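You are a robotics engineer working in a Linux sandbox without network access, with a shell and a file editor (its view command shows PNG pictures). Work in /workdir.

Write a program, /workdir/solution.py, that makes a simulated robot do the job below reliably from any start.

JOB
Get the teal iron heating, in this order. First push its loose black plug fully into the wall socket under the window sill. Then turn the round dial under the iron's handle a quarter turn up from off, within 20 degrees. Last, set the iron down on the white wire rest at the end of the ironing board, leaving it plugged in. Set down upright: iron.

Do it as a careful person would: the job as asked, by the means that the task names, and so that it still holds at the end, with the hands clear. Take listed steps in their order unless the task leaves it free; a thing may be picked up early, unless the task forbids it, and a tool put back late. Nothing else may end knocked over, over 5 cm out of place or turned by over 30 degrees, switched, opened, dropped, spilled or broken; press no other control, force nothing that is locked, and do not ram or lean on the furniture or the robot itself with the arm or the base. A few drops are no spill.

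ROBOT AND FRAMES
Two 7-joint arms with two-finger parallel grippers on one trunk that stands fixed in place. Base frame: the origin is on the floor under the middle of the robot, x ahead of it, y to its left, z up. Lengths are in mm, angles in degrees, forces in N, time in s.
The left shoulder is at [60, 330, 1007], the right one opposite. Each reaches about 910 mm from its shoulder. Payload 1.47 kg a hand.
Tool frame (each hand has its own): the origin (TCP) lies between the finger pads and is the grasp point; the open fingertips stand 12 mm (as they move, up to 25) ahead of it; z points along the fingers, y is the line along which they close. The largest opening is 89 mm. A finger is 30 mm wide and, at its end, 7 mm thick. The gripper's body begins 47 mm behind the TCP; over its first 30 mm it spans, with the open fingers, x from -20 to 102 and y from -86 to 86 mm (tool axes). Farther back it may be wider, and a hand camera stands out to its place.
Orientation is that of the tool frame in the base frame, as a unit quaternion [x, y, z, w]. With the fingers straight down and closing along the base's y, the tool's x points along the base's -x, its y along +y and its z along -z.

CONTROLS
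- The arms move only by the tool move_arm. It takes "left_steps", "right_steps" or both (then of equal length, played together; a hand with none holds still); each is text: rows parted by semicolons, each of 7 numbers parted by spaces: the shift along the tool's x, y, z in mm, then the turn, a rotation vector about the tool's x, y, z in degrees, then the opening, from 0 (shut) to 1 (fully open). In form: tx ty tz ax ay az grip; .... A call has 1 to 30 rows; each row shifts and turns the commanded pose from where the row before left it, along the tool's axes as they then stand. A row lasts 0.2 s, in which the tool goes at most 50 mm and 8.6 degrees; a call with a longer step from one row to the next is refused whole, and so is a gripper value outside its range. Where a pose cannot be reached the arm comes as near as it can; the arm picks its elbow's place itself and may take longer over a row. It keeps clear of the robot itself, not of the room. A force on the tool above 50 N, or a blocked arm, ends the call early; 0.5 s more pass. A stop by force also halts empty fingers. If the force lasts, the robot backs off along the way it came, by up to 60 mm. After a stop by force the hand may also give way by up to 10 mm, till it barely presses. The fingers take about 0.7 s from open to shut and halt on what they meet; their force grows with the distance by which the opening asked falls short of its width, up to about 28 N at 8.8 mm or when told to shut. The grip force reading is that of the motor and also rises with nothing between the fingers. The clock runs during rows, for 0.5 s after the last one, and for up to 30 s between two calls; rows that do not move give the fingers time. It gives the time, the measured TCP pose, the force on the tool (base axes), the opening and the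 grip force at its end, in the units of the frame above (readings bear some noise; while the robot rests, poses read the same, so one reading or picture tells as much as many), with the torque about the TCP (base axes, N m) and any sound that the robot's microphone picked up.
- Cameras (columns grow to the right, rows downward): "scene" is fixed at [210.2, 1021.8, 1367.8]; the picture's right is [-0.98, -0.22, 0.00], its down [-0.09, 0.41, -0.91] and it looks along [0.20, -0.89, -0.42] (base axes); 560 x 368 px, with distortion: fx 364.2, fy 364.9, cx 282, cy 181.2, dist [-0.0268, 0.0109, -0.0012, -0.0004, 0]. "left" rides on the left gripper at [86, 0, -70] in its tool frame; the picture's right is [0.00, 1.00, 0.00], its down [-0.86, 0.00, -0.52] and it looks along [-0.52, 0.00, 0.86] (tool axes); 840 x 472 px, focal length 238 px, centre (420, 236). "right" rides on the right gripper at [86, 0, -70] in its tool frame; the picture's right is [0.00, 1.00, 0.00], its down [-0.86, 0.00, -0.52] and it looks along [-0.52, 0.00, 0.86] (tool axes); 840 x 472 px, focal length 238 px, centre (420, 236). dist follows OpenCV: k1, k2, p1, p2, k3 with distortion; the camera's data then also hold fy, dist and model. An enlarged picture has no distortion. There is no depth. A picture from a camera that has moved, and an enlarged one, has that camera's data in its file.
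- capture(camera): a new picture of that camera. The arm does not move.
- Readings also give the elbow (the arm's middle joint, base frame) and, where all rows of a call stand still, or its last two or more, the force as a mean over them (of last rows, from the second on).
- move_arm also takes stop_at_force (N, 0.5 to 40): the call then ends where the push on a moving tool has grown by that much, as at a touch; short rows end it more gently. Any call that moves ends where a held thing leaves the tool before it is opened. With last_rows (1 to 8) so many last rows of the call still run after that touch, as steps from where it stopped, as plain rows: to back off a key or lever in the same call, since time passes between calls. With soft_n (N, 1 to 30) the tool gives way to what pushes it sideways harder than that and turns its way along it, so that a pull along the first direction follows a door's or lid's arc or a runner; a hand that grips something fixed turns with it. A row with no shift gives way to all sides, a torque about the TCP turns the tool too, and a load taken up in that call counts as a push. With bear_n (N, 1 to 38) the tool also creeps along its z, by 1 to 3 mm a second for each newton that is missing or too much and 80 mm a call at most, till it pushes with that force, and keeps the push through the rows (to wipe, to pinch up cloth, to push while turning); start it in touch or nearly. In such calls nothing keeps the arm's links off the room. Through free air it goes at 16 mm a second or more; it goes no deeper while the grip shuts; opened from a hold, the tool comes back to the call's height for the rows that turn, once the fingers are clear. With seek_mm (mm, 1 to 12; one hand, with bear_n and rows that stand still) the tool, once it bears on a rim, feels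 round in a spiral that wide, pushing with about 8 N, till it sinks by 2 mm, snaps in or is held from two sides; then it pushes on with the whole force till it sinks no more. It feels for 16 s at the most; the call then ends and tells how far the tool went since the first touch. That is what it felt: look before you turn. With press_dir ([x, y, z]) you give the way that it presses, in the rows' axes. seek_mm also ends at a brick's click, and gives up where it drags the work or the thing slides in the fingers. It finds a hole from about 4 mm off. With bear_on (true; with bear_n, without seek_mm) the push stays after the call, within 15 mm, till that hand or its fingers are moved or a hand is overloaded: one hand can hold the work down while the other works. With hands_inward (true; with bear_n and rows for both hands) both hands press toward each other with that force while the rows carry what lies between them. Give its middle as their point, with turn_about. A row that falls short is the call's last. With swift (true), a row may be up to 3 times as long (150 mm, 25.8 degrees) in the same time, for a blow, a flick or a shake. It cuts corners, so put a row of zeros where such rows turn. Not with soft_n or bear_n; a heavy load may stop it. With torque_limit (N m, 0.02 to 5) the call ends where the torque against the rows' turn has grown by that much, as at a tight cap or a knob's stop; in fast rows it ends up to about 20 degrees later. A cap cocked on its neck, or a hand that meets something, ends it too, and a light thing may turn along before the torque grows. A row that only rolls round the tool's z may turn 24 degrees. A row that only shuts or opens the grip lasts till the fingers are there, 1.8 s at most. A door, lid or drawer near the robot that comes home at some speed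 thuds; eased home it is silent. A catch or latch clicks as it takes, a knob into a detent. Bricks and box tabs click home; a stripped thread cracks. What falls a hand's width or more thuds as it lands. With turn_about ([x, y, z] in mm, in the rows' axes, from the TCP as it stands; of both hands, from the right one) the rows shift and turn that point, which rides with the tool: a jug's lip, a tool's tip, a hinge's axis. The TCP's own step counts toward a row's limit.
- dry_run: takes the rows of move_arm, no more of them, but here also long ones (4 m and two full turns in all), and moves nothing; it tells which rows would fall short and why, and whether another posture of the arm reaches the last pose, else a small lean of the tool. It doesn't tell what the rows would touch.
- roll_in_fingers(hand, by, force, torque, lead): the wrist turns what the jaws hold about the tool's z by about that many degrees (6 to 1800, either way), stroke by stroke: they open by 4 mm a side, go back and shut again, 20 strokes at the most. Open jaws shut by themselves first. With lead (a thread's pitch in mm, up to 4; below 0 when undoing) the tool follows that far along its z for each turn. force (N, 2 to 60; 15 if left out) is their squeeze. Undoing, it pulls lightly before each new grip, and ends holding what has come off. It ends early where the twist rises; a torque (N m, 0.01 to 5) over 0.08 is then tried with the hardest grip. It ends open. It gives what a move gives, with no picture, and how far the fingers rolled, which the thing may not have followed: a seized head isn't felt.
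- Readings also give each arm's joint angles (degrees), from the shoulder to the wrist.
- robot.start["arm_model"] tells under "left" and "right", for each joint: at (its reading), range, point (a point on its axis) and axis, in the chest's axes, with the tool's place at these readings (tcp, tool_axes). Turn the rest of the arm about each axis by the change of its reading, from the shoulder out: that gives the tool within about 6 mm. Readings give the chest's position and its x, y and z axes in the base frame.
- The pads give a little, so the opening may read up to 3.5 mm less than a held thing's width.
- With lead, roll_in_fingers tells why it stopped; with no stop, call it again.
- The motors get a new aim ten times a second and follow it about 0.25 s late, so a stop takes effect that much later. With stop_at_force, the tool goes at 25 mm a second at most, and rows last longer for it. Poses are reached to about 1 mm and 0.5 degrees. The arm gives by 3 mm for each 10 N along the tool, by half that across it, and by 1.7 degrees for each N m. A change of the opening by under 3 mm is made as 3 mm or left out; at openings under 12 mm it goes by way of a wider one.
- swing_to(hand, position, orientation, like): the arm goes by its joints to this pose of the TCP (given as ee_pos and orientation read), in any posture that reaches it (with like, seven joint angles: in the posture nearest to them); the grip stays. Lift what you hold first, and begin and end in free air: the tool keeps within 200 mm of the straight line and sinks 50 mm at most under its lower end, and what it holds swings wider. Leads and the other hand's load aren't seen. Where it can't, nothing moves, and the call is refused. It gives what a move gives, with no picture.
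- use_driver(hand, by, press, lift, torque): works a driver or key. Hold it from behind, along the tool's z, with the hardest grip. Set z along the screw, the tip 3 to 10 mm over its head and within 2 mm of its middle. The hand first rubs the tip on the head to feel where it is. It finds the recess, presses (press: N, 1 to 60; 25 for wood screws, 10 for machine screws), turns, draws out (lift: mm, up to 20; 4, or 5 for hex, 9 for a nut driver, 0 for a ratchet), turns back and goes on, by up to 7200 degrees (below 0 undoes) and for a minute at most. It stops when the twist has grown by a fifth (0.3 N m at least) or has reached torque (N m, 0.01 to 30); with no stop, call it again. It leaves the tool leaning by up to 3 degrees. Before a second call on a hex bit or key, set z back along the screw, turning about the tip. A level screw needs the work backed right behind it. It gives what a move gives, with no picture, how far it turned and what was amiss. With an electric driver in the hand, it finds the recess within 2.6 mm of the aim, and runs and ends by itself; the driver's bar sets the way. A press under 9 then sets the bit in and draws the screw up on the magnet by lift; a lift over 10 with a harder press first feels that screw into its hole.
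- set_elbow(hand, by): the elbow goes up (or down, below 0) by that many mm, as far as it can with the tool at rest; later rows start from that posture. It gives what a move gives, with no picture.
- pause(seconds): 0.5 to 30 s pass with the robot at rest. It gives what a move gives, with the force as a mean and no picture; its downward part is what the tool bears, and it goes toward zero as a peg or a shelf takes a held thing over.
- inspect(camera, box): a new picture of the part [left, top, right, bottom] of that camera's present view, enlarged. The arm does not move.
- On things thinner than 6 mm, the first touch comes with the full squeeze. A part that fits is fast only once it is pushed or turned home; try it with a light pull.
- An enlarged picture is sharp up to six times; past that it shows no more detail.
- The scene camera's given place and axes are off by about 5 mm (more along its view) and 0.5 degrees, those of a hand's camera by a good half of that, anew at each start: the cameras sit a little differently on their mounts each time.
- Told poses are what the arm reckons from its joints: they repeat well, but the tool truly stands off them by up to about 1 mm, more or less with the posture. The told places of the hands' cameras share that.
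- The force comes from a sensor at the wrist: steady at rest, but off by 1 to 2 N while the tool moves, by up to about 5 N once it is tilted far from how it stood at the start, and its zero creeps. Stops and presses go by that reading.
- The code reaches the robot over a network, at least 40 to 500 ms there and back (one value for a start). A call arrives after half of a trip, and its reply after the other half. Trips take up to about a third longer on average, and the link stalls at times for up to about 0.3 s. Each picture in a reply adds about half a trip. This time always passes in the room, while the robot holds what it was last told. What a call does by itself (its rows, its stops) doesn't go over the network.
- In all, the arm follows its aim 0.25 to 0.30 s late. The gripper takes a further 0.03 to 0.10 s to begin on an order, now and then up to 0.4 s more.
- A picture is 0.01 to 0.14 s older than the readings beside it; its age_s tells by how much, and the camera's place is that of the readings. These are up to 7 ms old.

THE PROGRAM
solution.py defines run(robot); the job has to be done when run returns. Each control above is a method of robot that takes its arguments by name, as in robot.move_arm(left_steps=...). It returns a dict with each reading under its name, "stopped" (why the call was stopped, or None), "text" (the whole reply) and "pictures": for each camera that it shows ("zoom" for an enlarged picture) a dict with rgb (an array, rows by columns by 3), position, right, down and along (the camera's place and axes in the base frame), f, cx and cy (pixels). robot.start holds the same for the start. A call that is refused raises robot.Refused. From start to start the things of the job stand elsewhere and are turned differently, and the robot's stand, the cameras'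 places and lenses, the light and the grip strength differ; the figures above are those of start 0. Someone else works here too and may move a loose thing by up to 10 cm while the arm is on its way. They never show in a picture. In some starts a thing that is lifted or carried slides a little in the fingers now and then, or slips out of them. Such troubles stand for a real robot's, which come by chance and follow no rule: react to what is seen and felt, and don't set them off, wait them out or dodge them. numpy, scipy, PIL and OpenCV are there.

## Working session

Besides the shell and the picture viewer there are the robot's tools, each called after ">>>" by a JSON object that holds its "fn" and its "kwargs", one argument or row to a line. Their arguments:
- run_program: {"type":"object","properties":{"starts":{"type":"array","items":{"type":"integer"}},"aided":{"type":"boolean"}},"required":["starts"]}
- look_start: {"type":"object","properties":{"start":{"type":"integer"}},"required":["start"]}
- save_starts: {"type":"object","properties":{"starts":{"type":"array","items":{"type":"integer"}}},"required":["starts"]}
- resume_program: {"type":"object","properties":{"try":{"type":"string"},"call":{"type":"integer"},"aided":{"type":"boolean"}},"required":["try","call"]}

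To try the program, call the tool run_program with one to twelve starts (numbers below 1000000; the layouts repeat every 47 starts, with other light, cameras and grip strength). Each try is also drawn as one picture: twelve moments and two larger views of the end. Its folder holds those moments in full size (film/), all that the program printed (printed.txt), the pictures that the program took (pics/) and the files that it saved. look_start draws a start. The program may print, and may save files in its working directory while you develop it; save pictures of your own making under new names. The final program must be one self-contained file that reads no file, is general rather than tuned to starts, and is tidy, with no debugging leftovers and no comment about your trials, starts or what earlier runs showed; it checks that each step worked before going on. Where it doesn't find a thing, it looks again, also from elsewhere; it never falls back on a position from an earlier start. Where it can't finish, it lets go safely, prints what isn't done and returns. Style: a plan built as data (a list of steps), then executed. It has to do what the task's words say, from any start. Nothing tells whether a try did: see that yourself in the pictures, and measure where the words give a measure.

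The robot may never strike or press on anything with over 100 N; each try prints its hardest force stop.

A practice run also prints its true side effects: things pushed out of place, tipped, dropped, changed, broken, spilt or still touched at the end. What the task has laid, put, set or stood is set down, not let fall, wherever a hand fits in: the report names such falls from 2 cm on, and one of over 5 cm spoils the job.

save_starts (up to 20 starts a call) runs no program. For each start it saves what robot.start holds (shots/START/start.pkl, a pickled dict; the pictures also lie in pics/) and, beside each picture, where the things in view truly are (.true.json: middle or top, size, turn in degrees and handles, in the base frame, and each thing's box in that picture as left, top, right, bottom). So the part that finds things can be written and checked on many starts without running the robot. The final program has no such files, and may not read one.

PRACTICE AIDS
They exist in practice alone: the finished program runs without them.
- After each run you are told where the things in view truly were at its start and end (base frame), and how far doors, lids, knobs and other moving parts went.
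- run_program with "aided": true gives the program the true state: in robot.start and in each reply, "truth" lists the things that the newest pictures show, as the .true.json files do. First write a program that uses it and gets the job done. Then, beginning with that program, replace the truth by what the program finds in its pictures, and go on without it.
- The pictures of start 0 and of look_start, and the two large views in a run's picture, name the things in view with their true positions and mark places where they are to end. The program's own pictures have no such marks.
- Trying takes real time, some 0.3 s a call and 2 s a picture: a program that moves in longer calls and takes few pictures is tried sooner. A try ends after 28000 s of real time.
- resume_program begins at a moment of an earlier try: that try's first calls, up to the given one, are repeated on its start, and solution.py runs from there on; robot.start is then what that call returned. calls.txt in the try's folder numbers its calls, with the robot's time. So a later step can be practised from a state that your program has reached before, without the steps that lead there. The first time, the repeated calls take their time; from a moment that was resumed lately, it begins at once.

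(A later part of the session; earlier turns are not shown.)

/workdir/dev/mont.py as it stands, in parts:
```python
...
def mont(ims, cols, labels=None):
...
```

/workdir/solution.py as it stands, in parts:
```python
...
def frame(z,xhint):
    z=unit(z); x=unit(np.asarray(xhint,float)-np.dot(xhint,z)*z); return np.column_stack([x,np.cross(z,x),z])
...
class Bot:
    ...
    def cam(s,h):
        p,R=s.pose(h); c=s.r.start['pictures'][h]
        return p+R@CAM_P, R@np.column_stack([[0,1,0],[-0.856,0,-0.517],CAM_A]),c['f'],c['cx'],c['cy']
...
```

View /workdir/dev/v/a.png

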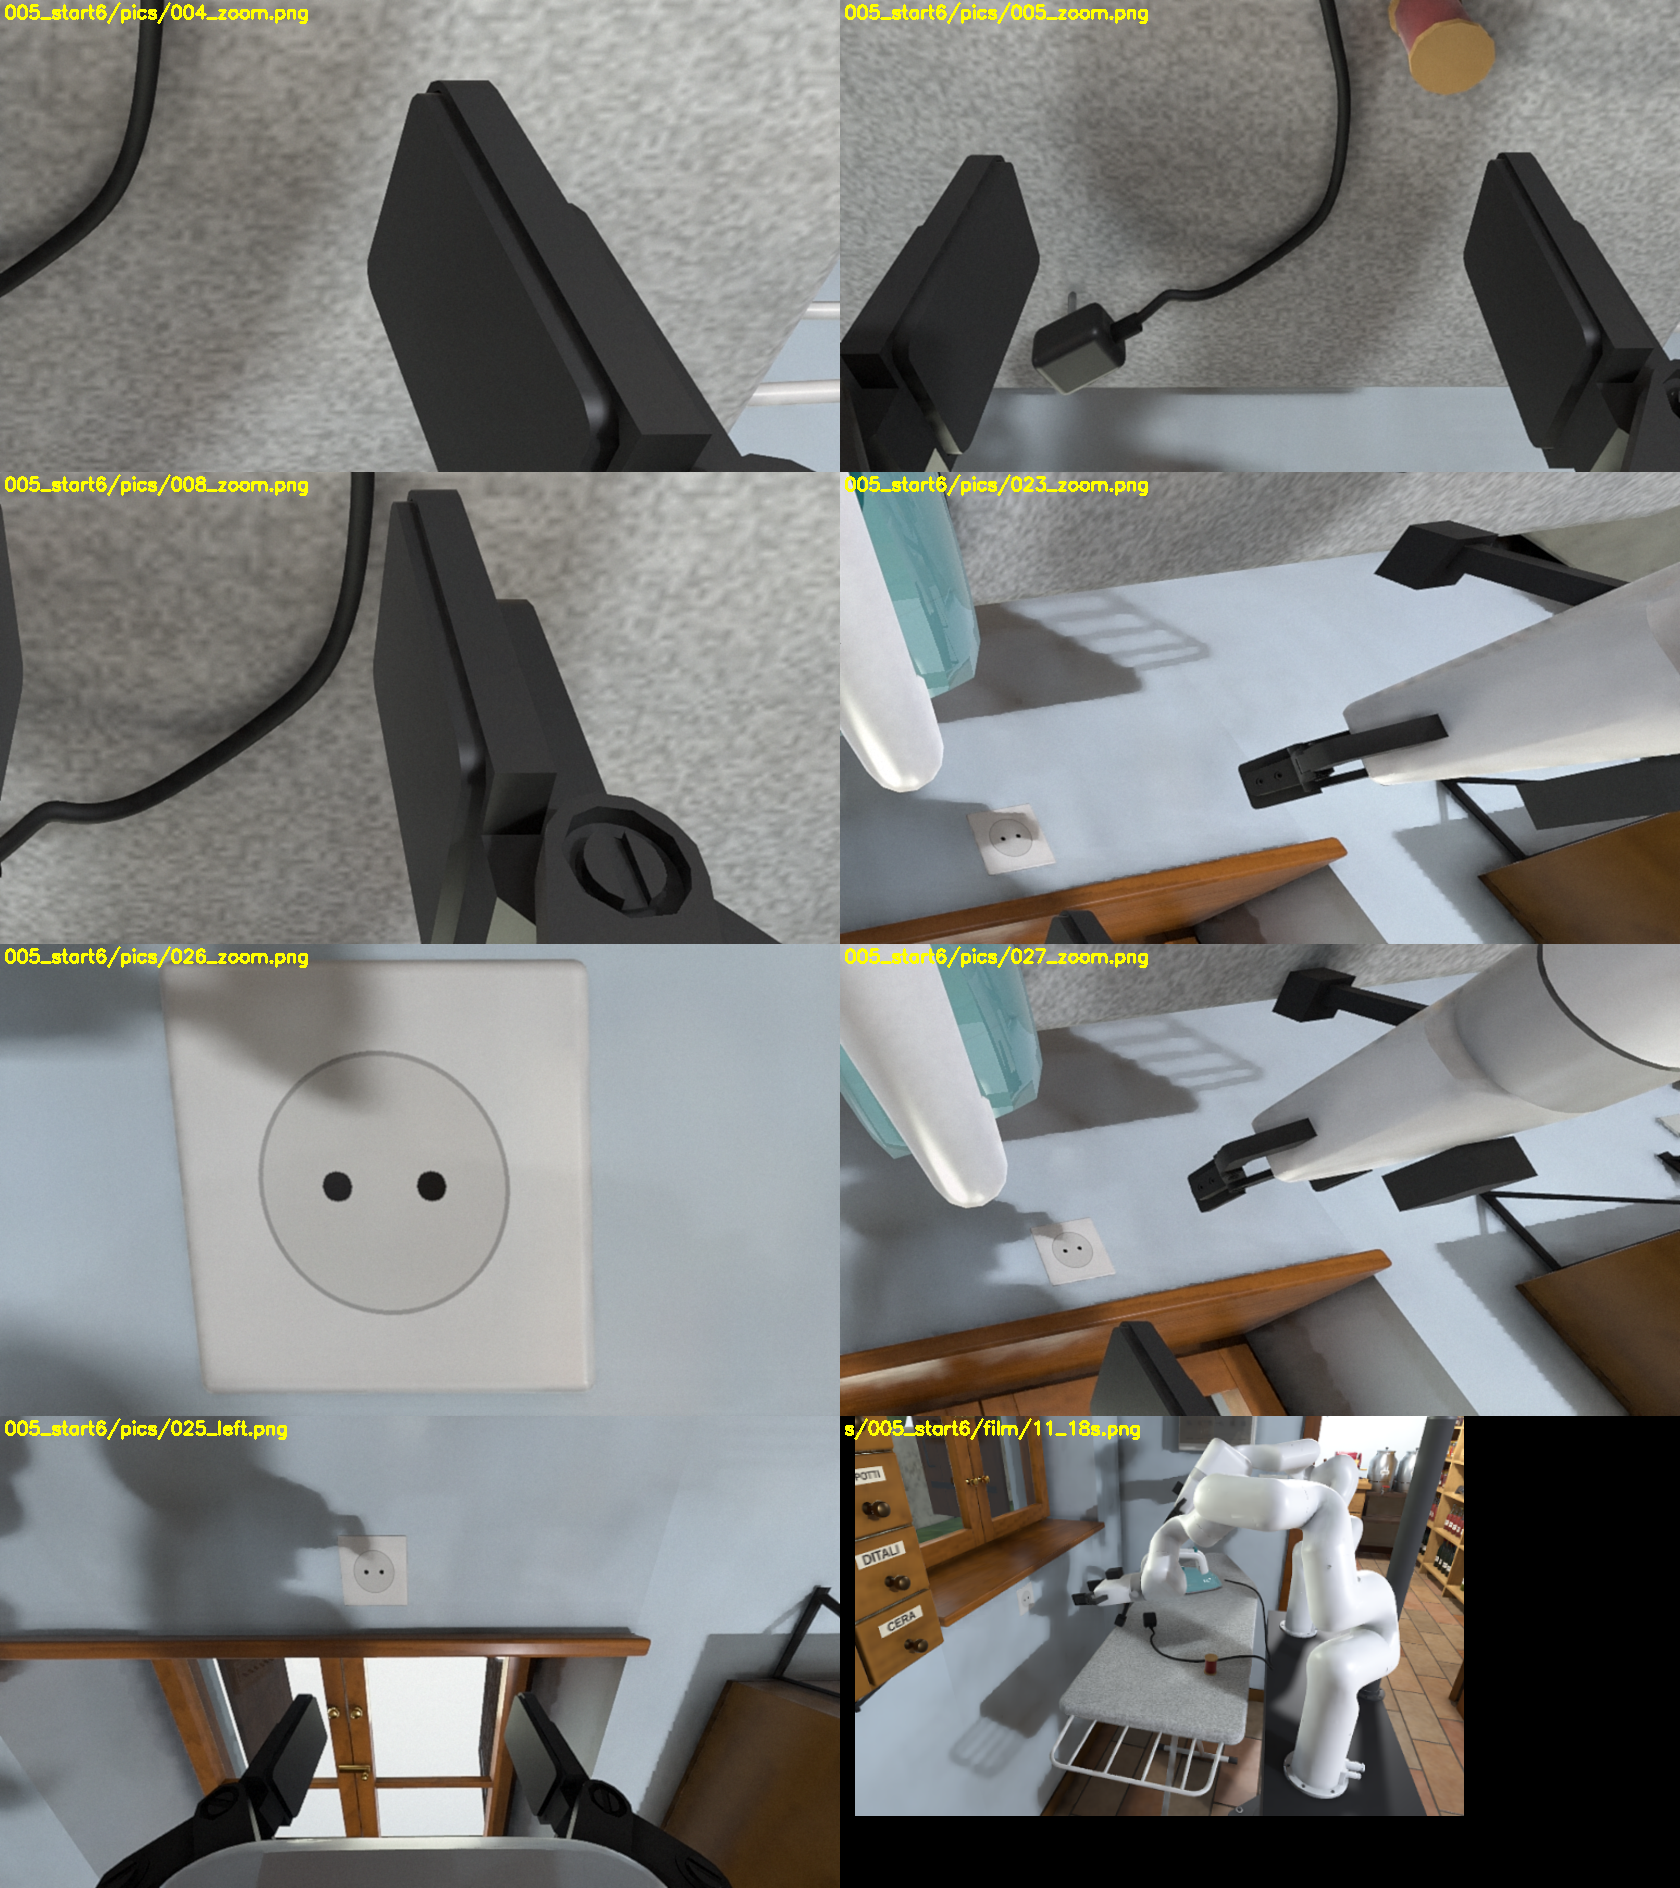

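```bash
cd /workdir; cat > dev/cam.py <<'E'
import json,cv2,numpy as np
def load(path):
    j=json.load(open(path[:-4]+'.json')); j['rgb']=cv2.imread(path)[:,:,::-1].copy()
    for k in('position','right','down','along'): j[k]=np.array(j[k],float)
    return j
def ray(p,u,v):
    d=p['along']+p['right']*(u-p['cx'])/p['f']+p['down']*(v-p['cy'])/p['f']; return d/np.linalg.norm(d)
def proj(p,P):
    q=(np.asarray(P,float)-p['position'])@np.column_stack([p['right'],p['down'],p['along']])
    return q[...,:2]/q[...,2:]*p['f']+[p['cx'],p['cy']]
def tri(obs):
    A=np.zeros((3,3));b=np.zeros(3)
    for p,u,v in obs:
        d=ray(p,u,v);M=np.eye(3)-np.outer(d,d);A+=M;b+=M@p['position']
    X=np.linalg.solve(A,b); return X,[np.round(proj(p,X)-[u,v],1) for p,u,v in obs]
def hit(p,u,v,ax,val):
    d=ray(p,u,v); return p['position']+d*(val-p['position'][ax])/d[ax]
def crop(p,x0,y0,x1,y1,s,gam=1):
    im=cv2.resize(p['rgb'][y0:y1,x0:x1,::-1],None,fx=s,fy=s,interpolation=cv2.INTER_CUBIC)
    im=((im/255.)**gam*255).astype(np.uint8)
    st=10 if s>=4 else 20 if s>=2 else 50
    for x in range((x0//st+1)*st,x1,st):
        X=int((x-x0+.5)*s); cv2.line(im,(X,0),(X,6),(0,255,255)); cv2.putText(im,str(x),(X-10,17),0,0.35,(0,255,255))
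    for y in range((y0//st+1)*st,y1,st):
        Y=int((y-y0+.5)*s); cv2.line(im,(0,Y),(6,Y),(0,255,255)); cv2.putText(im,str(y),(8,Y+4),0,0.35,(0,255,255))
    return im
E
cat > dev/x.py <<'E'
import sys; sys.path.insert(0,'dev')
from cam import *; from mont import mont
P='runs/005_start6/pics/'
a=load(P+'025_left.png'); b=load(P+'027_zoom.png'); c=load(P+'023_zoom.png'); d=load(P+'000_left.png'); e=load(P+'020_left.png')
print('sock',tri([(a,374,156),(b,232,305),(load(P+'026_zoom.png'),384,242)]))
print('sill corner',tri([(a,649,223),(b,545,304)]),tri([(a,649,236),(b,551,318)]))
for v in (205,215,223,236): print(v,hit(a,600,v,0,909))
cv2.imwrite('dev/v/a.png',mont([crop(a,560,180,700,260,5),crop(b,480,270,620,350,5),crop(b,330,0,840,290,1.38,.6),crop(c,380,30,840,380,1.15,.6)],2))
E
python3 dev/x.py
```

```text
sock (array([889.44421471,  -3.15013862, 899.91749465]), [array([0.6, 1. ]), array([-1.7, -1.5]), array([4.2, 6. ])])
sill corner (array([870.50814844, 344.3775422 , 982.26031708]), [array([6.8, 2.8]), array([-8.7,  1. ])]) (array([875.57289383, 350.18787244, 999.25636728]), [array([3.5, 1.4]), array([-4.5,  0.6])])
205 [909.         298.19653153 963.74797296]
215 [909.         301.57630505 977.81840477]
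223 [909.         304.34866149 989.36008118]
236 [ 909.          308.98945486 1008.68030076]
```

View /workdir/dev/v/a.png

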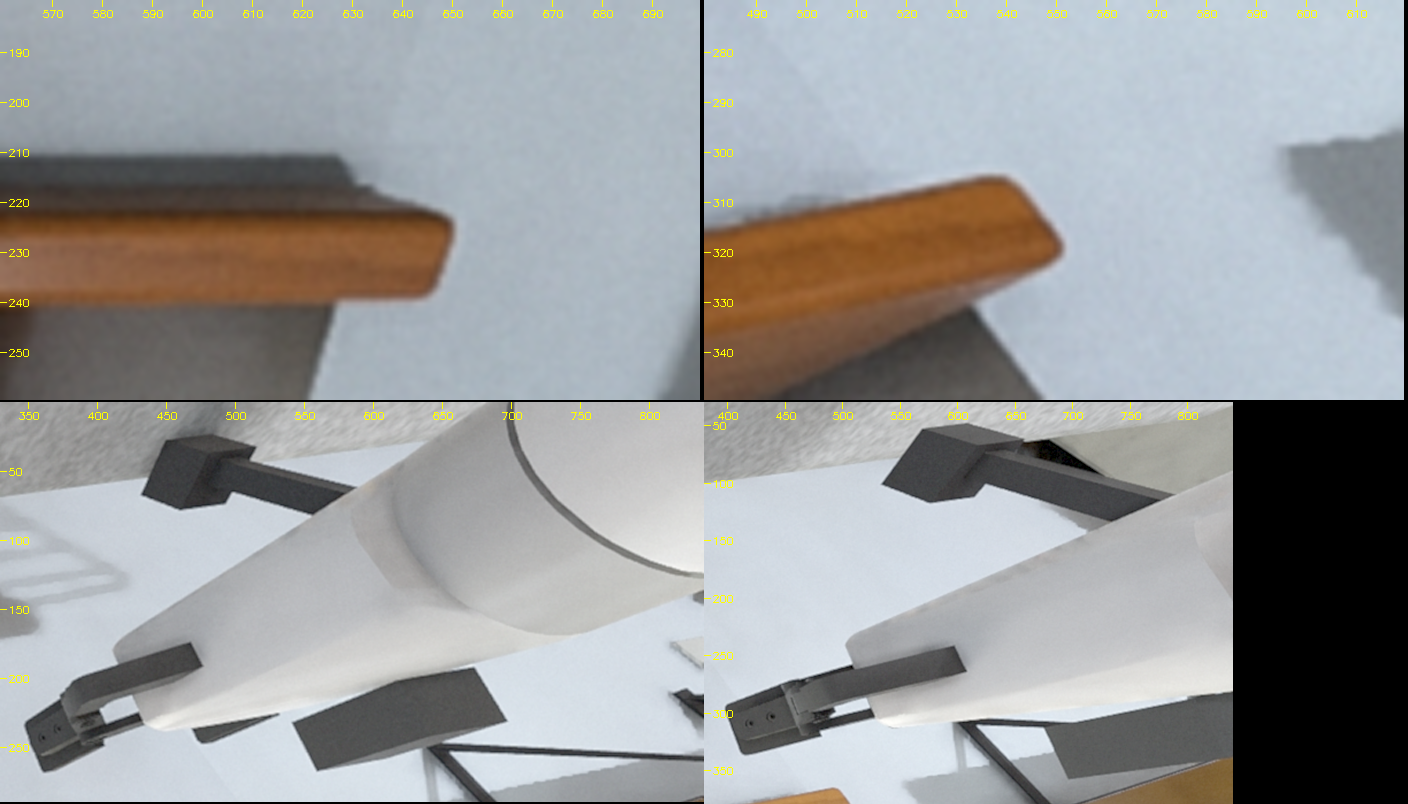

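```bash
cd /workdir; cat > dev/x.py <<'E'
import sys; sys.path.insert(0,'dev')
from cam import *; from mont import mont
P='runs/005_start6/pics/'
a=load(P+'025_left.png'); b=load(P+'027_zoom.png'); c=load(P+'023_zoom.png'); d=load(P+'000_left.png'); e=load(P+'020_left.png')
print('sill corner',tri([(a,651,222),(b,539,303)]),tri([(a,646,239),(b,552,319)]))
print('under',hit(a,633,216.5,0,909),hit(a,628,210.5,0,909))
C=np.column_stack([[0,1,0],[-0.856,0,-0.517],[-0.517,0,0.856]])
def intool(p,own):
    R=np.column_stack([own['right'],own['down'],own['along']])@C.T; o=own['position']-R@[86,0,-70]
    q=dict(p); q['position']=R.T@(p['position']-o)
    for k in('right','down','along'): q[k]=R.T@p[k]
    return q
B=intool(b,a); Cc=intool(c,e)
print(B['position'],Cc['position'])
for n,pb,pc in [('slab1',(541,232),(677,311)),('slab2',(559,267),(697,357)),('cam1',(432,67),(535,101)),('cam2',(483,23),(602,49)),('cam3',(460,78),(576,116)),('tip',(347,234),(400,298)),('knuck',(469,174),(597,241)),('body',(411,177),(503,238)),('body2',(440,237),(537,312))]:
    print(n,tri([(B,*pb),(Cc,*pc)]))
for y in (-30,-15,0):
  for n,pb in [('s1',(541,232)),('s2',(559,267)),('s3',(673,192)),('s4',(696,230)),('s5',(617,201)),('s6',(631,240))]: print(y,n,np.round(hit(B,*pb,1,y)),end=' ')
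  print()
E
python3 dev/x.py
```

```text
sill corner (array([871.59711256, 343.88497921, 979.76978815]), [array([4.2, 1.7]), array([-5.3,  0.7])]) (array([ 870.35222056,  343.06457384, 1001.797924  ]), [array([4. , 1.7]), array([-5.3,  0.7])])
under [909.         347.90804102 980.1090251 ] [909.         338.59932838 971.56479762]
[ -86.57580044 -305.96112581 -307.35166065] [ -36.99973591 -353.19738721 -280.98477428]
slab1 (array([-33.50531626, -16.64317421, -87.66867449]), [array([ 1.2, -1.9]), array([-2.2,  2.2])])
slab2 (array([-55.09122879, -18.46418267, -88.54929298]), [array([ 0.6, -0.9]), array([-1.2,  1. ])])
cam1 (array([ 92.91205915, -14.3113205 , -72.80439025]), [array([ 0.4, -0.9]), array([-0.8,  1.2])])
cam2 (array([110.85474371,  18.84971666, -85.42802639]), [array([ 0. , -0.2]), array([-0.2,  0.3])])
cam3 (array([ 74.7826762 , -11.72843642, -82.81842581]), [array([ 0.6, -1.3]), array([-1.3,  1.7])])
tip (array([ 10.00896731, -59.57890073,  -3.44268006]), [array([-0., -0.]), array([-0.1,  0.1])])
knuck (array([  5.0260815 , -48.43494837, -92.76260287]), [array([ 0.6, -1.1]), array([-1.2,  1.4])])
body (array([ 22.91796203, -48.92428869, -59.93638955]), [array([ 0.2, -0.5]), array([-0.5,  0.7])])
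body2 (array([-19.55907258, -47.57528124, -60.03562744]), [array([ 0.3, -0.6]), array([-0.7,  0.7])])
-30 s1 [-37. -30. -97.] -30 s2 [-57. -30. -97.] -30 s3 [ -42.  -30. -148.] -30 s4 [ -59.  -30. -148.] -30 s5 [ -36.  -30. -130.] -30 s6 [ -55.  -30. -128.] 
-15 s1 [-34. -15. -85.] -15 s2 [-55. -15. -85.] -15 s3 [ -39.  -15. -139.] -15 s4 [ -58.  -15. -139.] -15 s5 [ -34.  -15. -121.] -15 s6 [ -53.  -15. -118.] 
0 s1 [-31.   0. -74.] 0 s2 [-53.   0. -74.] 0 s3 [ -37.    0. -130.] 0 s4 [ -56.    0. -130.] 0 s5 [ -31.    0. -111.] 0 s6 [ -52.    0. -108.] 
```

```bash
cd /workdir
mkdir -p dev/src; cat > dev/src/10_geom.py <<'E'
"""Plug the iron in, turn its dial a quarter turn and set it on the wire rest.

Lengths are in mm and angles in degrees, unless a name says otherwise. A pose is a
Pose(place, axes) in the base frame; the columns of `axes` are its x, y and z.
"""
import itertools
from collections import namedtuple

import cv2
import numpy as np
from scipy import ndimage
from scipy.spatial.transform import Rotation

X, Y, Z = np.eye(3)


class Trouble(Exception):
    """A step did not work."""


# ---------------------------------------------------------------- geometry

class Pose(namedtuple("Pose", "place axes")):
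    def __matmul__(self, other):
        return Pose(self.of(other.place), self.axes @ other.axes)

    def of(self, points):
        """Points of this frame, given in the outer frame."""
        return np.asarray(points, float) @ self.axes.T + self.place

    def local(self, points):
        """Points of the outer frame, given in this frame."""
        return (np.asarray(points, float) - self.place) @ self.axes

    def inverse(self):
        return Pose(-self.place @ self.axes, self.axes.T)

    def shifted(self, by):
        return Pose(self.place + by, self.axes)

    def ahead(self, by):
        return self.shifted(by * self.axes[:, 2])

    def turned(self, rotation, about):
        return Pose(about + rotation @ (self.place - about), rotation @ self.axes)

    def gap(self, other):
        """Distance and angle to another pose."""
        return norm(other.place - self.place), norm(turn_vector(self.axes.T @ other.axes))


def norm(v):
    return np.linalg.norm(v, axis=-1)


def unit(v):
    v = np.asarray(v, float)
    return v / np.maximum(norm(v), 1e-12)[..., None]


def turn(vector):
    return Rotation.from_rotvec(np.array(vector, float), degrees=True).as_matrix()


def turn_vector(rotation):
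    return Rotation.from_matrix(rotation).as_rotvec(degrees=True)


def axes_along(z, x_near):
    z = unit(z)
    x = unit(x_near - np.dot(x_near, z) * z)
    return np.column_stack([x, np.cross(z, x), z])


def heading(v):
    return np.degrees(np.arctan2(v[1], v[0]))


def wrap(angle):
    return (angle + 180) % 360 - 180


def grid(*ranges):
    return np.array(list(itertools.product(*ranges)), float)


def circle(radius, z=0.0, count=24):
    a = np.arange(count) * 2 * np.pi / count
    return np.column_stack([radius * np.cos(a), radius * np.sin(a), np.full(count, float(z))])


E
cat > dev/src/20_view.py <<'E'
# ---------------------------------------------------------------- pictures

class View:
    """A picture with the pose of its camera (x right, y down, z ahead)."""

    def __init__(self, picture, correction=None):
        self.rgb = np.asarray(picture["rgb"], np.float32)
        axes = np.column_stack([picture[k] for k in ("right", "down", "along")])
        self.pose = Pose(np.array(picture["position"], float), Rotation.from_matrix(axes).as_matrix())
        if correction is not None:
            self.pose = self.pose @ correction
        self.f = picture["f"]
        self.centre = np.array([picture["cx"], picture["cy"]]) - 0.5
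        self.grey = self.rgb.mean(axis=2)
        self.shade = cv2.GaussianBlur(np.log(self.rgb + 30), (0, 0), 1.0)

    @property
    def eye(self):
        return self.pose.place

    def project(self, points):
        q = self.pose.local(points)
        return q[..., :2] / np.maximum(q[..., 2:], 1e-3) * self.f + self.centre

    def rays(self, pixels):
        q = (np.asarray(pixels, float) - self.centre) / self.f
        return unit(np.concatenate([q, np.ones_like(q[..., :1])], -1) @ self.pose.axes.T)

    def on_plane(self, pixels, point, normal=Z):
        d = self.rays(pixels)
        return self.eye + d * ((point - self.eye) @ normal / (d @ normal))[..., None]

    def sees(self, points, margin=0):
        uv = self.project(points)
        return ((uv >= margin) & (uv <= np.array(self.grey.shape[::-1]) - 1 - margin)).all(-1)

    def sample(self, image, points):
        """Values of `image`, which is laid out as this picture, where the points show."""
        uv = self.project(points)
        count = uv.size // 2
        padded = np.resize(uv.reshape(-1, 2).astype(np.float32), (count // 1024 + 1, 1024, 2))
        values = cv2.remap(image, padded, None, cv2.INTER_LINEAR, borderMode=cv2.BORDER_REPLICATE)
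        return values.reshape(-1, *image.shape[2:])[:count].reshape(uv.shape[:-1] + image.shape[2:])

    def pixels_per_mm(self, point):
        return self.f / self.pose.local(point)[2]


def meeting_point(eyes, directions):
    """The point nearest to all rays, and its largest distance from them."""
    across = np.eye(3) - np.einsum("ni,nj->nij", directions, directions)
    point = np.linalg.solve(across.sum(0), np.einsum("nij,nj->i", across, eyes))
    return point, norm(np.einsum("nij,nj->ni", across, point - np.array(eyes))).max()


class Part:
    """A convex piece of a model: all within `radius` of the hull of `corners`.

    `tone` is +1 for a piece darker than what lies behind it, -1 for a lighter one and
    0 where it may be either.
    """

    def __init__(self, corners, radius, tone, spacing):
        self.corners = np.asarray(corners, float)
        self.radius, self.tone, self.spacing = radius, tone, spacing

    def sides(self, eye):
        """Start, end and outward normal of each straight side of the outline seen from `eye`."""
        d = self.corners - eye
        q = d @ axes_along(d.mean(0), np.array([0.48, 0.6, 0.64]))
        order = cv2.convexHull((1000 * q[:, :2] / q[:, 2:]).astype(np.float32), returnPoints=False)[:, 0]
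        following = np.roll(order, -1)
        return self.corners[order], self.corners[following], unit(np.cross(d[following], d[order]))

    def outline(self, eye):
        start, end, normal = self.sides(eye)
        length = norm(np.cross(end - start, unit(start - eye)))
        ends = np.cumsum(length)
        at = np.arange(self.spacing / 2, ends[-1], self.spacing)
        side = np.searchsorted(ends, at)
        share = 1 - (ends[side] - at) / length[side]
        points = start[side] + share[:, None] * (end - start)[side] + self.radius * normal[side]
        return points, normal[side]

    def covers(self, eye, points, margin):
        """Whether the points show within this piece's outline, or within `margin` of it."""
        start, end, normal = self.sides(eye)
        depth = norm(self.corners.mean(0) - eye)
        seen = unit(points - eye)
        a, b = unit(start - eye), unit(end - start - unit(start - eye) * 0)
        b = unit(end - eye) - a
        share = np.clip(np.einsum("nki,ki->nk", seen[:, None] - a, b) / np.maximum((b * b).sum(1), 1e-12), 0, 1)
        distance = norm(seen[:, None] - a - share[..., None] * b).min(1) * depth
        return ((seen @ normal.T).max(1) < 0) | (distance < self.radius + margin)


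def outline(parts, eye, hiders=()):
    """Points, normals, tones and part numbers of the outline of a model, in its own frame."""
    pieces = []
    for number, part in enumerate(parts):
        points, normals = part.outline(eye)
        keep = np.ones(len(points), bool)
        for other in (*parts, *hiders):
            if other is not part and len(points):
                keep &= ~other.covers(eye, points, 0.7)
        pieces.append((points[keep], normals[keep], np.full(keep.sum(), part.tone), np.full(keep.sum(), number)))
    return [np.concatenate(column) for column in zip(*pieces)]


def edge_search(view, points, normals, tones, reach):
    """For each outline point: how far out along its normal an edge lies, and how clear it is (0..1)."""
    pixel = 1 / view.pixels_per_mm(points.mean(0))
    step = max(pixel / 2, reach / 12)
    span = max(2, round(max(1.5 * pixel, 0.35) / step))
    count = int(np.ceil(reach / step))
    offsets = np.arange(-count - span, count + span + 1) * step
    along = np.cross(normals, unit(points - view.eye))
    places = points[:, None] + offsets[:, None] * normals[:, None]
    profile = sum(view.sample(view.shade, places + s * 2 * pixel * along[:, None]) for s in (-1, 0, 1)) / 3
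    rise = profile[:, 2 * span:] - profile[:, :-2 * span]
    light = rise.mean(2)
    tint = norm(rise - light[..., None])
    strength = np.where(tones[:, None] == 0, abs(light), light * tones[:, None]) + 1.5 * tint
    offsets = offsets[span:-span]
    best = (strength * np.exp(-0.7 * (offsets / reach) ** 2)).argmax(1)
    rows = np.arange(len(points))
    for _ in range(3):
        best = np.clip(best, 1, len(offsets) - 2)
        near = strength[rows[:, None], best[:, None] + [-1, 0, 1]]
        centre, best = best, best + near.argmax(1) - 1
    bend = np.minimum(near[:, 0] - 2 * near[:, 1] + near[:, 2], -1e-6)
    shift = offsets[centre] + step * np.clip((near[:, 0] - near[:, 2]) / (2 * bend), -1, 1)
    clear = np.clip(near.max(1), 0, None) ** 2
    return shift, clear / (clear + 0.15 ** 2) * view.sees(points, 3)


def fit_outline(views, trace, pose, reaches, spread=(20, 20, 20, 30, 30, 30), prior=None):
    """Move a model until its outline lies on the pictures' edges.

    `trace(view, pose)` gives the outline in the model's frame. `spread` tells how far the
    pose may be off `prior`: three shifts and three turns, in the model's axes.
    """
    prior = prior or pose
    stiffness = np.diag(1 / np.array(spread, float) ** 2)
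    for reach in reaches:
        slopes, shifts, weights = [], [], []
        for view in views:
            points, normals, tones = trace(view, pose)[:3]
            if len(points):
                shift, clear = edge_search(view, pose.of(points), normals @ pose.axes.T, tones, reach)
                slopes.append(np.hstack([normals, np.radians(np.cross(points, normals))]))
                shifts.append(shift)
                weights.append(clear)
        if not slopes:
            break
        slopes, shifts, weights = map(np.concatenate, (slopes, shifts, weights))
        back = pose.inverse() @ prior
        pull = stiffness @ np.r_[back.place, turn_vector(back.axes)]
        move, scale = np.zeros(6), reach / 3
        for _ in range(4):
            w = weights / (1 + ((shifts - slopes @ move) / scale) ** 2) / max(scale, 0.7) ** 2
            move = np.linalg.solve(slopes.T * w @ slopes + stiffness, slopes.T * w @ shifts + pull)
        pose = pose @ Pose(move[:3], turn(move[3:]))
    return pose


def outline_match(views, trace, pose, tolerance):
    """For all outline points: how well each lies on an edge (0..1), and its part number."""
    marks, numbers = [np.zeros(0)], [np.zeros(0)]
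    for view in views:
        points, normals, tones, number = trace(view, pose)
        if len(points):
            shift, clear = edge_search(view, pose.of(points), normals @ pose.axes.T, tones, 2 * tolerance)
            marks.append(clear * np.exp(-(shift / tolerance) ** 2))
            numbers.append(number)
    return np.concatenate(marks), np.concatenate(numbers)


def tracer(parts):
    return lambda view, pose: outline(parts, pose.local(view.eye))


E
sed -i '/unit(end - start - unit(start - eye) \* 0)/c\        a = unit(start - eye)' dev/src/20_view.py
cat > dev/build.sh <<'E'
#!/bin/bash
# build.sh [extra files appended]  -> solution.py ; always writes dev/sol.py (importable)
cd /workdir; cat dev/src/*.py > dev/sol.py; [ "$1" = "-" ] && exit; cat dev/sol.py "$@" > solution.py; python3 -m py_compile solution.py
E
chmod +x dev/build.sh; dev/build.sh -
cat > dev/draw.py <<'E'
import cv2,numpy as np
def draw(view,trace,pose,sc=1,col=(0,255,0),im=None,gam=1):
    if im is None: im=np.ascontiguousarray(cv2.resize(((view.rgb[:,:,::-1]/255)**gam*255).astype(np.uint8),None,fx=sc,fy=sc,interpolation=cv2.INTER_CUBIC))
    P,N=trace(view,pose)[:2]
    for p,n in zip(P,N):
        a=(view.project(pose.of(p))+.5)*sc-.5
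        cv2.circle(im,(int(a[0]*8),int(a[1]*8)),8,col,-1,cv2.LINE_AA,3)
    return im
E
cat > dev/x.py <<'E'
import sys,pickle; sys.path.insert(0,'dev')
from sol import *; from mont import mont; from draw import draw
from scipy.optimize import minimize
def parts(h=(18,20,12),r=4.,bz=0.):
    a=np.array(h)-r
    return [Part(grid([-a[0],a[0]],[-a[1],a[1]],[-a[2],a[2]]),r,1,2.5),Part([[0,-18,bz],[0,-33,bz]],5,1,2.)]+[Part([[s*9.5,0,-12],[s*9.5,0,-29]],2.2,0,2.) for s in(-1,1)]
ims=[]
for s,R in [(3,turn(7*Z)@turn(25*X)),(5,turn(174*Z)@turn(26*X)),(0,turn(109*Z)@turn(83*X)),(7,turn(120*Z)@turn(45*X))]:
    V=pickle.load(open(f'runs/004_start{s}/views.pkl','rb'))
    vs=[View(V[k]['pic']) for k in(0,1,3)]
    t=V[0]['truth']['iron plug']; c=np.array(t['centre'])+R@[0,0,9.5]
    tr=tracer(parts()); p=fit_outline(vs,tracer(parts()[:1]),Pose(c,R),[8,8,6,6,4,4,3,2,2,1.5,1,1])
    print(s,p.place-c,p.gap(Pose(c,R)),outline_match(vs,tr,p,.6)[0].mean())
    ims+=[draw(v,tr,p,1,gam=.6)[:,184:656] for v in vs]
cv2.imwrite('dev/v/a.png',mont(ims,4))
E
python3 dev/x.py
```

```text
3 [ 0.5988538  -1.60142966 -7.57605068] (np.float64(7.766578829378152), np.float64(9.540513237623147)) 0.37082386871556217
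5 [ 2.28611432 -1.62923312 -7.54064467] (np.float64(8.04624392012299), np.float64(7.534821667988284)) 0.347163682597549
0 [-1.32685809  0.57378906 -0.38715092] (np.float64(1.4965534088557702), np.float64(1.3964521031424566)) 0.3757190843920016
7 [ 2.43328615 -0.55977747 -2.58502098] (np.float64(3.593962403183624), np.float64(3.5158585431867957)) 0.38670837885731923
```

View /workdir/dev/v/a.png

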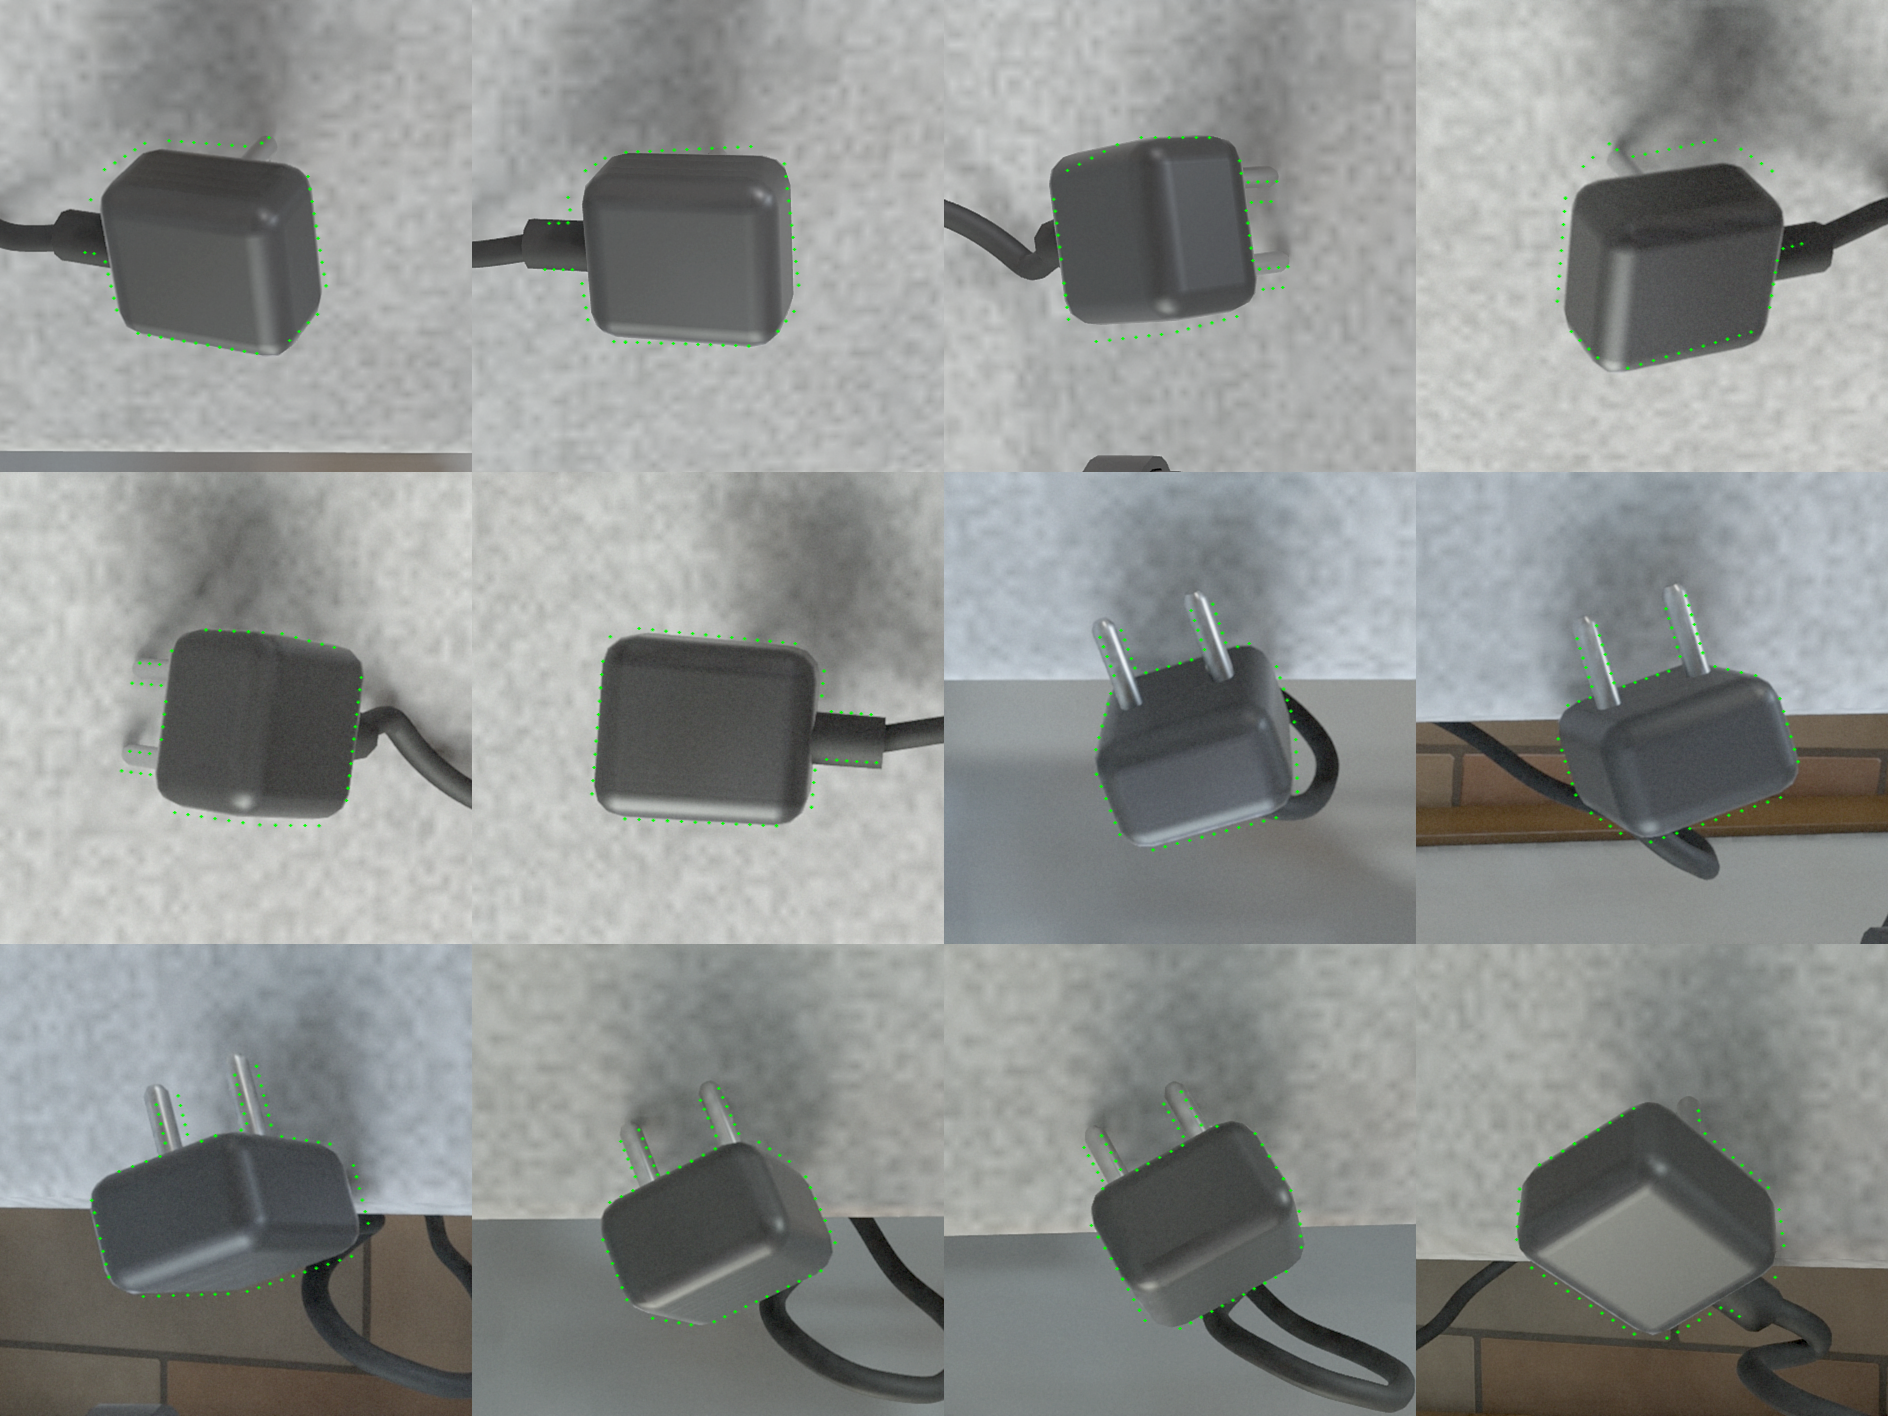

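```bash
cd /workdir; cat > dev/x.py <<'E'
import sys,pickle; sys.path.insert(0,'dev')
from sol import *; from mont import mont; from draw import draw
from scipy.optimize import minimize
def parts(h=(18,20,12),r=4.,bz=0.):
    a=np.array(h)-r
    return [Part(grid([-a[0],a[0]],[-a[1],a[1]],[-a[2],a[2]]),r,1,2.),Part([[0,-18,bz],[0,-33,bz]],5,1,2.)]+[Part([[s*9.5,0,-12],[s*9.5,0,-29]],2.2,0,2.) for s in(-1,1)]
D=[]
for s,R in [(3,turn(7*Z)@turn(25*X)),(5,turn(174*Z)@turn(26*X)),(0,turn(109*Z)@turn(83*X)),(11,turn(11*Z)@turn(28*X)),(6,turn(-159*Z)@turn(-16*X))]:
    V=pickle.load(open(f'runs/004_start{s}/views.pkl','rb'))
    vs=[View(V[k]['pic']) for k in(0,1,3)]
    t=V[0]['truth']['iron plug']; c=np.array(t['centre'])+R@[0,0,9.5]
    D.append([s,vs,Pose(c,R),Pose(c,R)])
def cost(x,show=False):
    tr=tracer(parts(x[:3],x[3])[:1]); tot=0
    for d in D:
        p=fit_outline(d[1],tr,d[2],[6,5,4,3,2,2,1.5] if show else [2,1.5,1.5]); m=outline_match(d[1],tr,p,.6)[0].mean(); tot+=m
        if show: d[2]=p; print(d[0],np.round(p.place-d[3].place,1),np.round(p.gap(d[3]),1),round(m,2))
    return -tot
x=np.array([17,19,11.5,4.])
for k in range(2):
    cost(x,True)
    x=minimize(cost,x,method='Nelder-Mead',options=dict(initial_simplex=np.vstack([x,x+np.eye(4)*.7]),maxfev=70)).x; print(x)
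cost(x,True)
ims=[]
for d in D[:4]: ims+=[draw(v,tracer(parts(x[:3],x[3])),d[2],1,gam=.6)[40:432,204:636] for v in d[1]]
cv2.imwrite('dev/v/a.png',mont(ims,4))
E
time python3 dev/x.py
```

```text
3 [ 0.4 -0.8 -5.8] [5.9 4.5] 0.53
5 [ 2.9 -1.5 -7.2] [7.9 1.7] 0.49
0 [-2.  -0.4  0.3] [2.  0.7] 0.45
11 [-0.9  0.5  1.9] [2.2 0.6] 0.5
6 [-4.9  1.5  1.1] [ 5.2 33.6] 0.72
[17.59663957 19.35070005 11.1430548   4.04714851]
3 [ 0.4 -0.9 -6.1] [6.2 4.7] 0.52
5 [ 2.7 -1.5 -7.3] [7.9 3.8] 0.48
0 [-2.3  0.   0.7] [2.4 1.4] 0.5
11 [-0.4  0.5  2. ] [2.2 1.2] 0.62
6 [-4.6  1.7  0.5] [ 4.9 33. ] 0.75
[17.52119198 19.44907317 11.25085145  4.5405119 ]
3 [ 0.5 -0.9 -6.2] [6.3 2. ] 0.56
5 [ 2.9 -1.5 -7.2] [7.9 4.6] 0.48
0 [-2.4 -0.1  0.9] [2.6 1.4] 0.52
11 [-0.5  0.5  2.1] [2.2 1.8] 0.59
6 [-4.6  1.7  0.6] [ 5.  32.8] 0.8
real	0m7.482s
user	0m7.429s
sys	0m0.243s
```

View /workdir/dev/v/a.png

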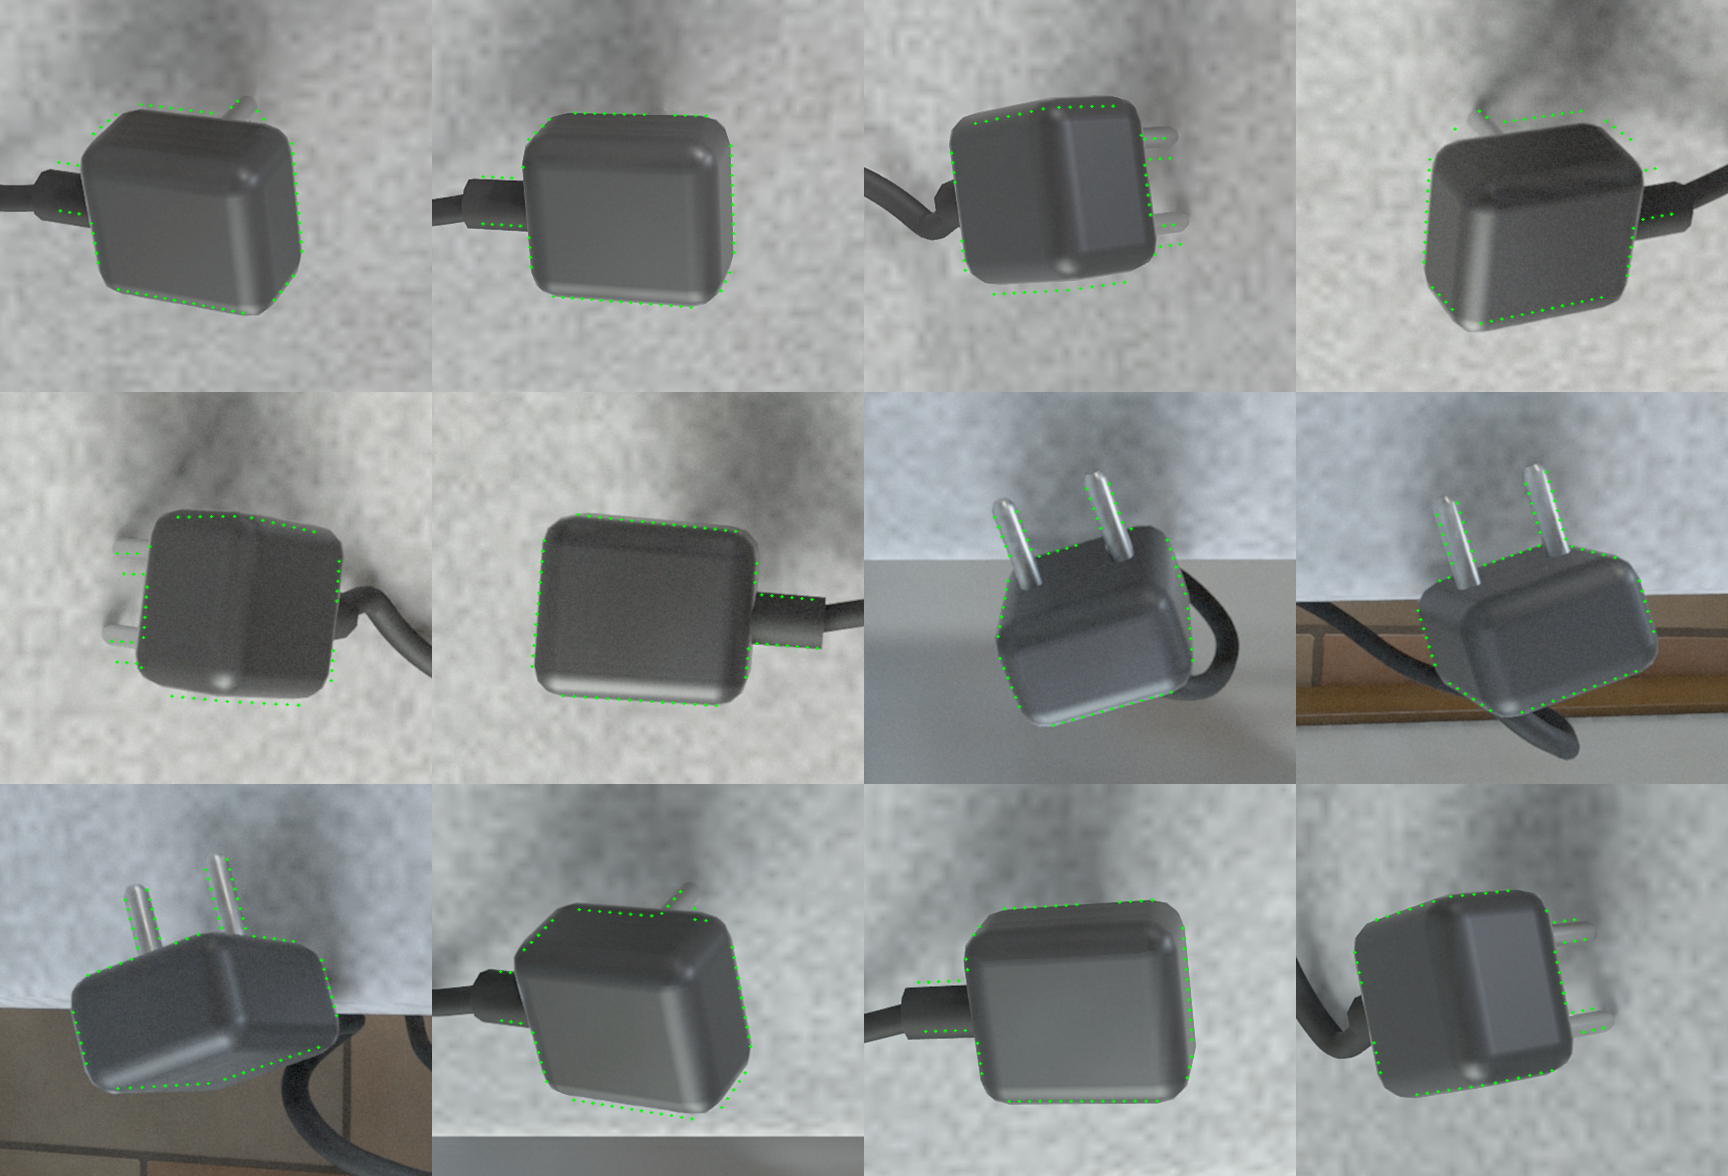

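```bash
cd /workdir; cat > dev/x.py <<'E'
import sys,pickle; sys.path.insert(0,'dev')
from sol import *; from mont import mont; from draw import draw
from cam import load
from scipy.optimize import minimize
def tip(w): return 59.098+55*np.sqrt(1-((w/2-9)/55)**2)+61-149.8
def fparts(w,x):
    hw,th,pw,pz,dz,y0=x[:6]; t=tip(w)+dz; out=[]
    for s in(-1,1):
        out.append(Part(grid([-hw,hw],[s*(w/2+2),s*(w/2+th)],[t,t-30]),0,1,1.5))
        out.append(Part(grid([-pw,pw],[s*(w/2+y0),s*(w/2+2)],[t-pz,t-30]),0,1,1.5))
    return out
def ftrace(w,x):
    ps=fparts(w,x)
    def tr(view,pose):
        o=outline(ps,pose.local(view.eye)); P=o[0]
        k=(P[:,2]>tip(w)-26)&~((P[:,0]>0)&(P[:,2]<tip(w)-12))&~((abs(P[:,0])>13)&(P[:,2]>tip(w)-3)&(abs(P[:,1])<w/2+2.5))
        return [a[k] for a in o]
    return tr
C=Rotation.from_matrix(np.column_stack([[0,1,0],[-0.856,0,-0.517],[-0.517,0,0.856]])).as_matrix()
M=Pose(np.array([86.,0,-70]),C)
if __name__=='__main__':
  P='runs/005_start6/pics/'
  vs=[View(load(P+n+'_zoom.png')) for n in('004','005','008','009')]; W=[88.8,88.8,44.4,44.4]
  x=np.array([16,7,15,1,0,0.])
  tool=vs[1].pose@M.inverse()
  def tr_all(x):
    d={id(v):ftrace(w,x) for v,w in zip(vs,W)}
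    return lambda v,p:d[id(v)](v,p)
  def cost(x):
    p=fit_outline(vs,tr_all(x),tool,[4,3,2,1,1],spread=(3,3,3,.3,.3,.3)); return -outline_match(vs,tr_all(x),p,.4)[0].mean()
  print(cost(x))
  f=lambda y:cost(np.r_[y[:4],0,y[4]])
  y=np.array([16,7,15,1,0.]); r=minimize(f,y,method='Nelder-Mead',options=dict(initial_simplex=np.vstack([y,y+np.eye(5)*.6]),maxfev=150)); print(r.x,r.fun); x=np.r_[r.x[:4],0,r.x[4]]
  p=fit_outline(vs,tr_all(x),tool,[4,3,2,1,1],spread=(3,3,3,.3,.3,.3)); d=tool.inverse()@p; print(d.place,turn_vector(d.axes))
  cv2.imwrite('dev/v/a.png',mont([draw(v,tr_all(x),p,1,gam=.6) for v in vs],2))
E
time python3 dev/x.py; cp dev/x.py dev/fing.py
```

```text
-0.621101799145435
[16.05202116  6.51961542 14.98666417  1.18134047 -0.03832875] -0.6754010932813657
[ 1.57615776 -1.89656113 -0.59975346] [ 0.21393675  0.00201198 -0.08032831]
real	0m12.636s
user	0m12.705s
sys	0m0.112s
```

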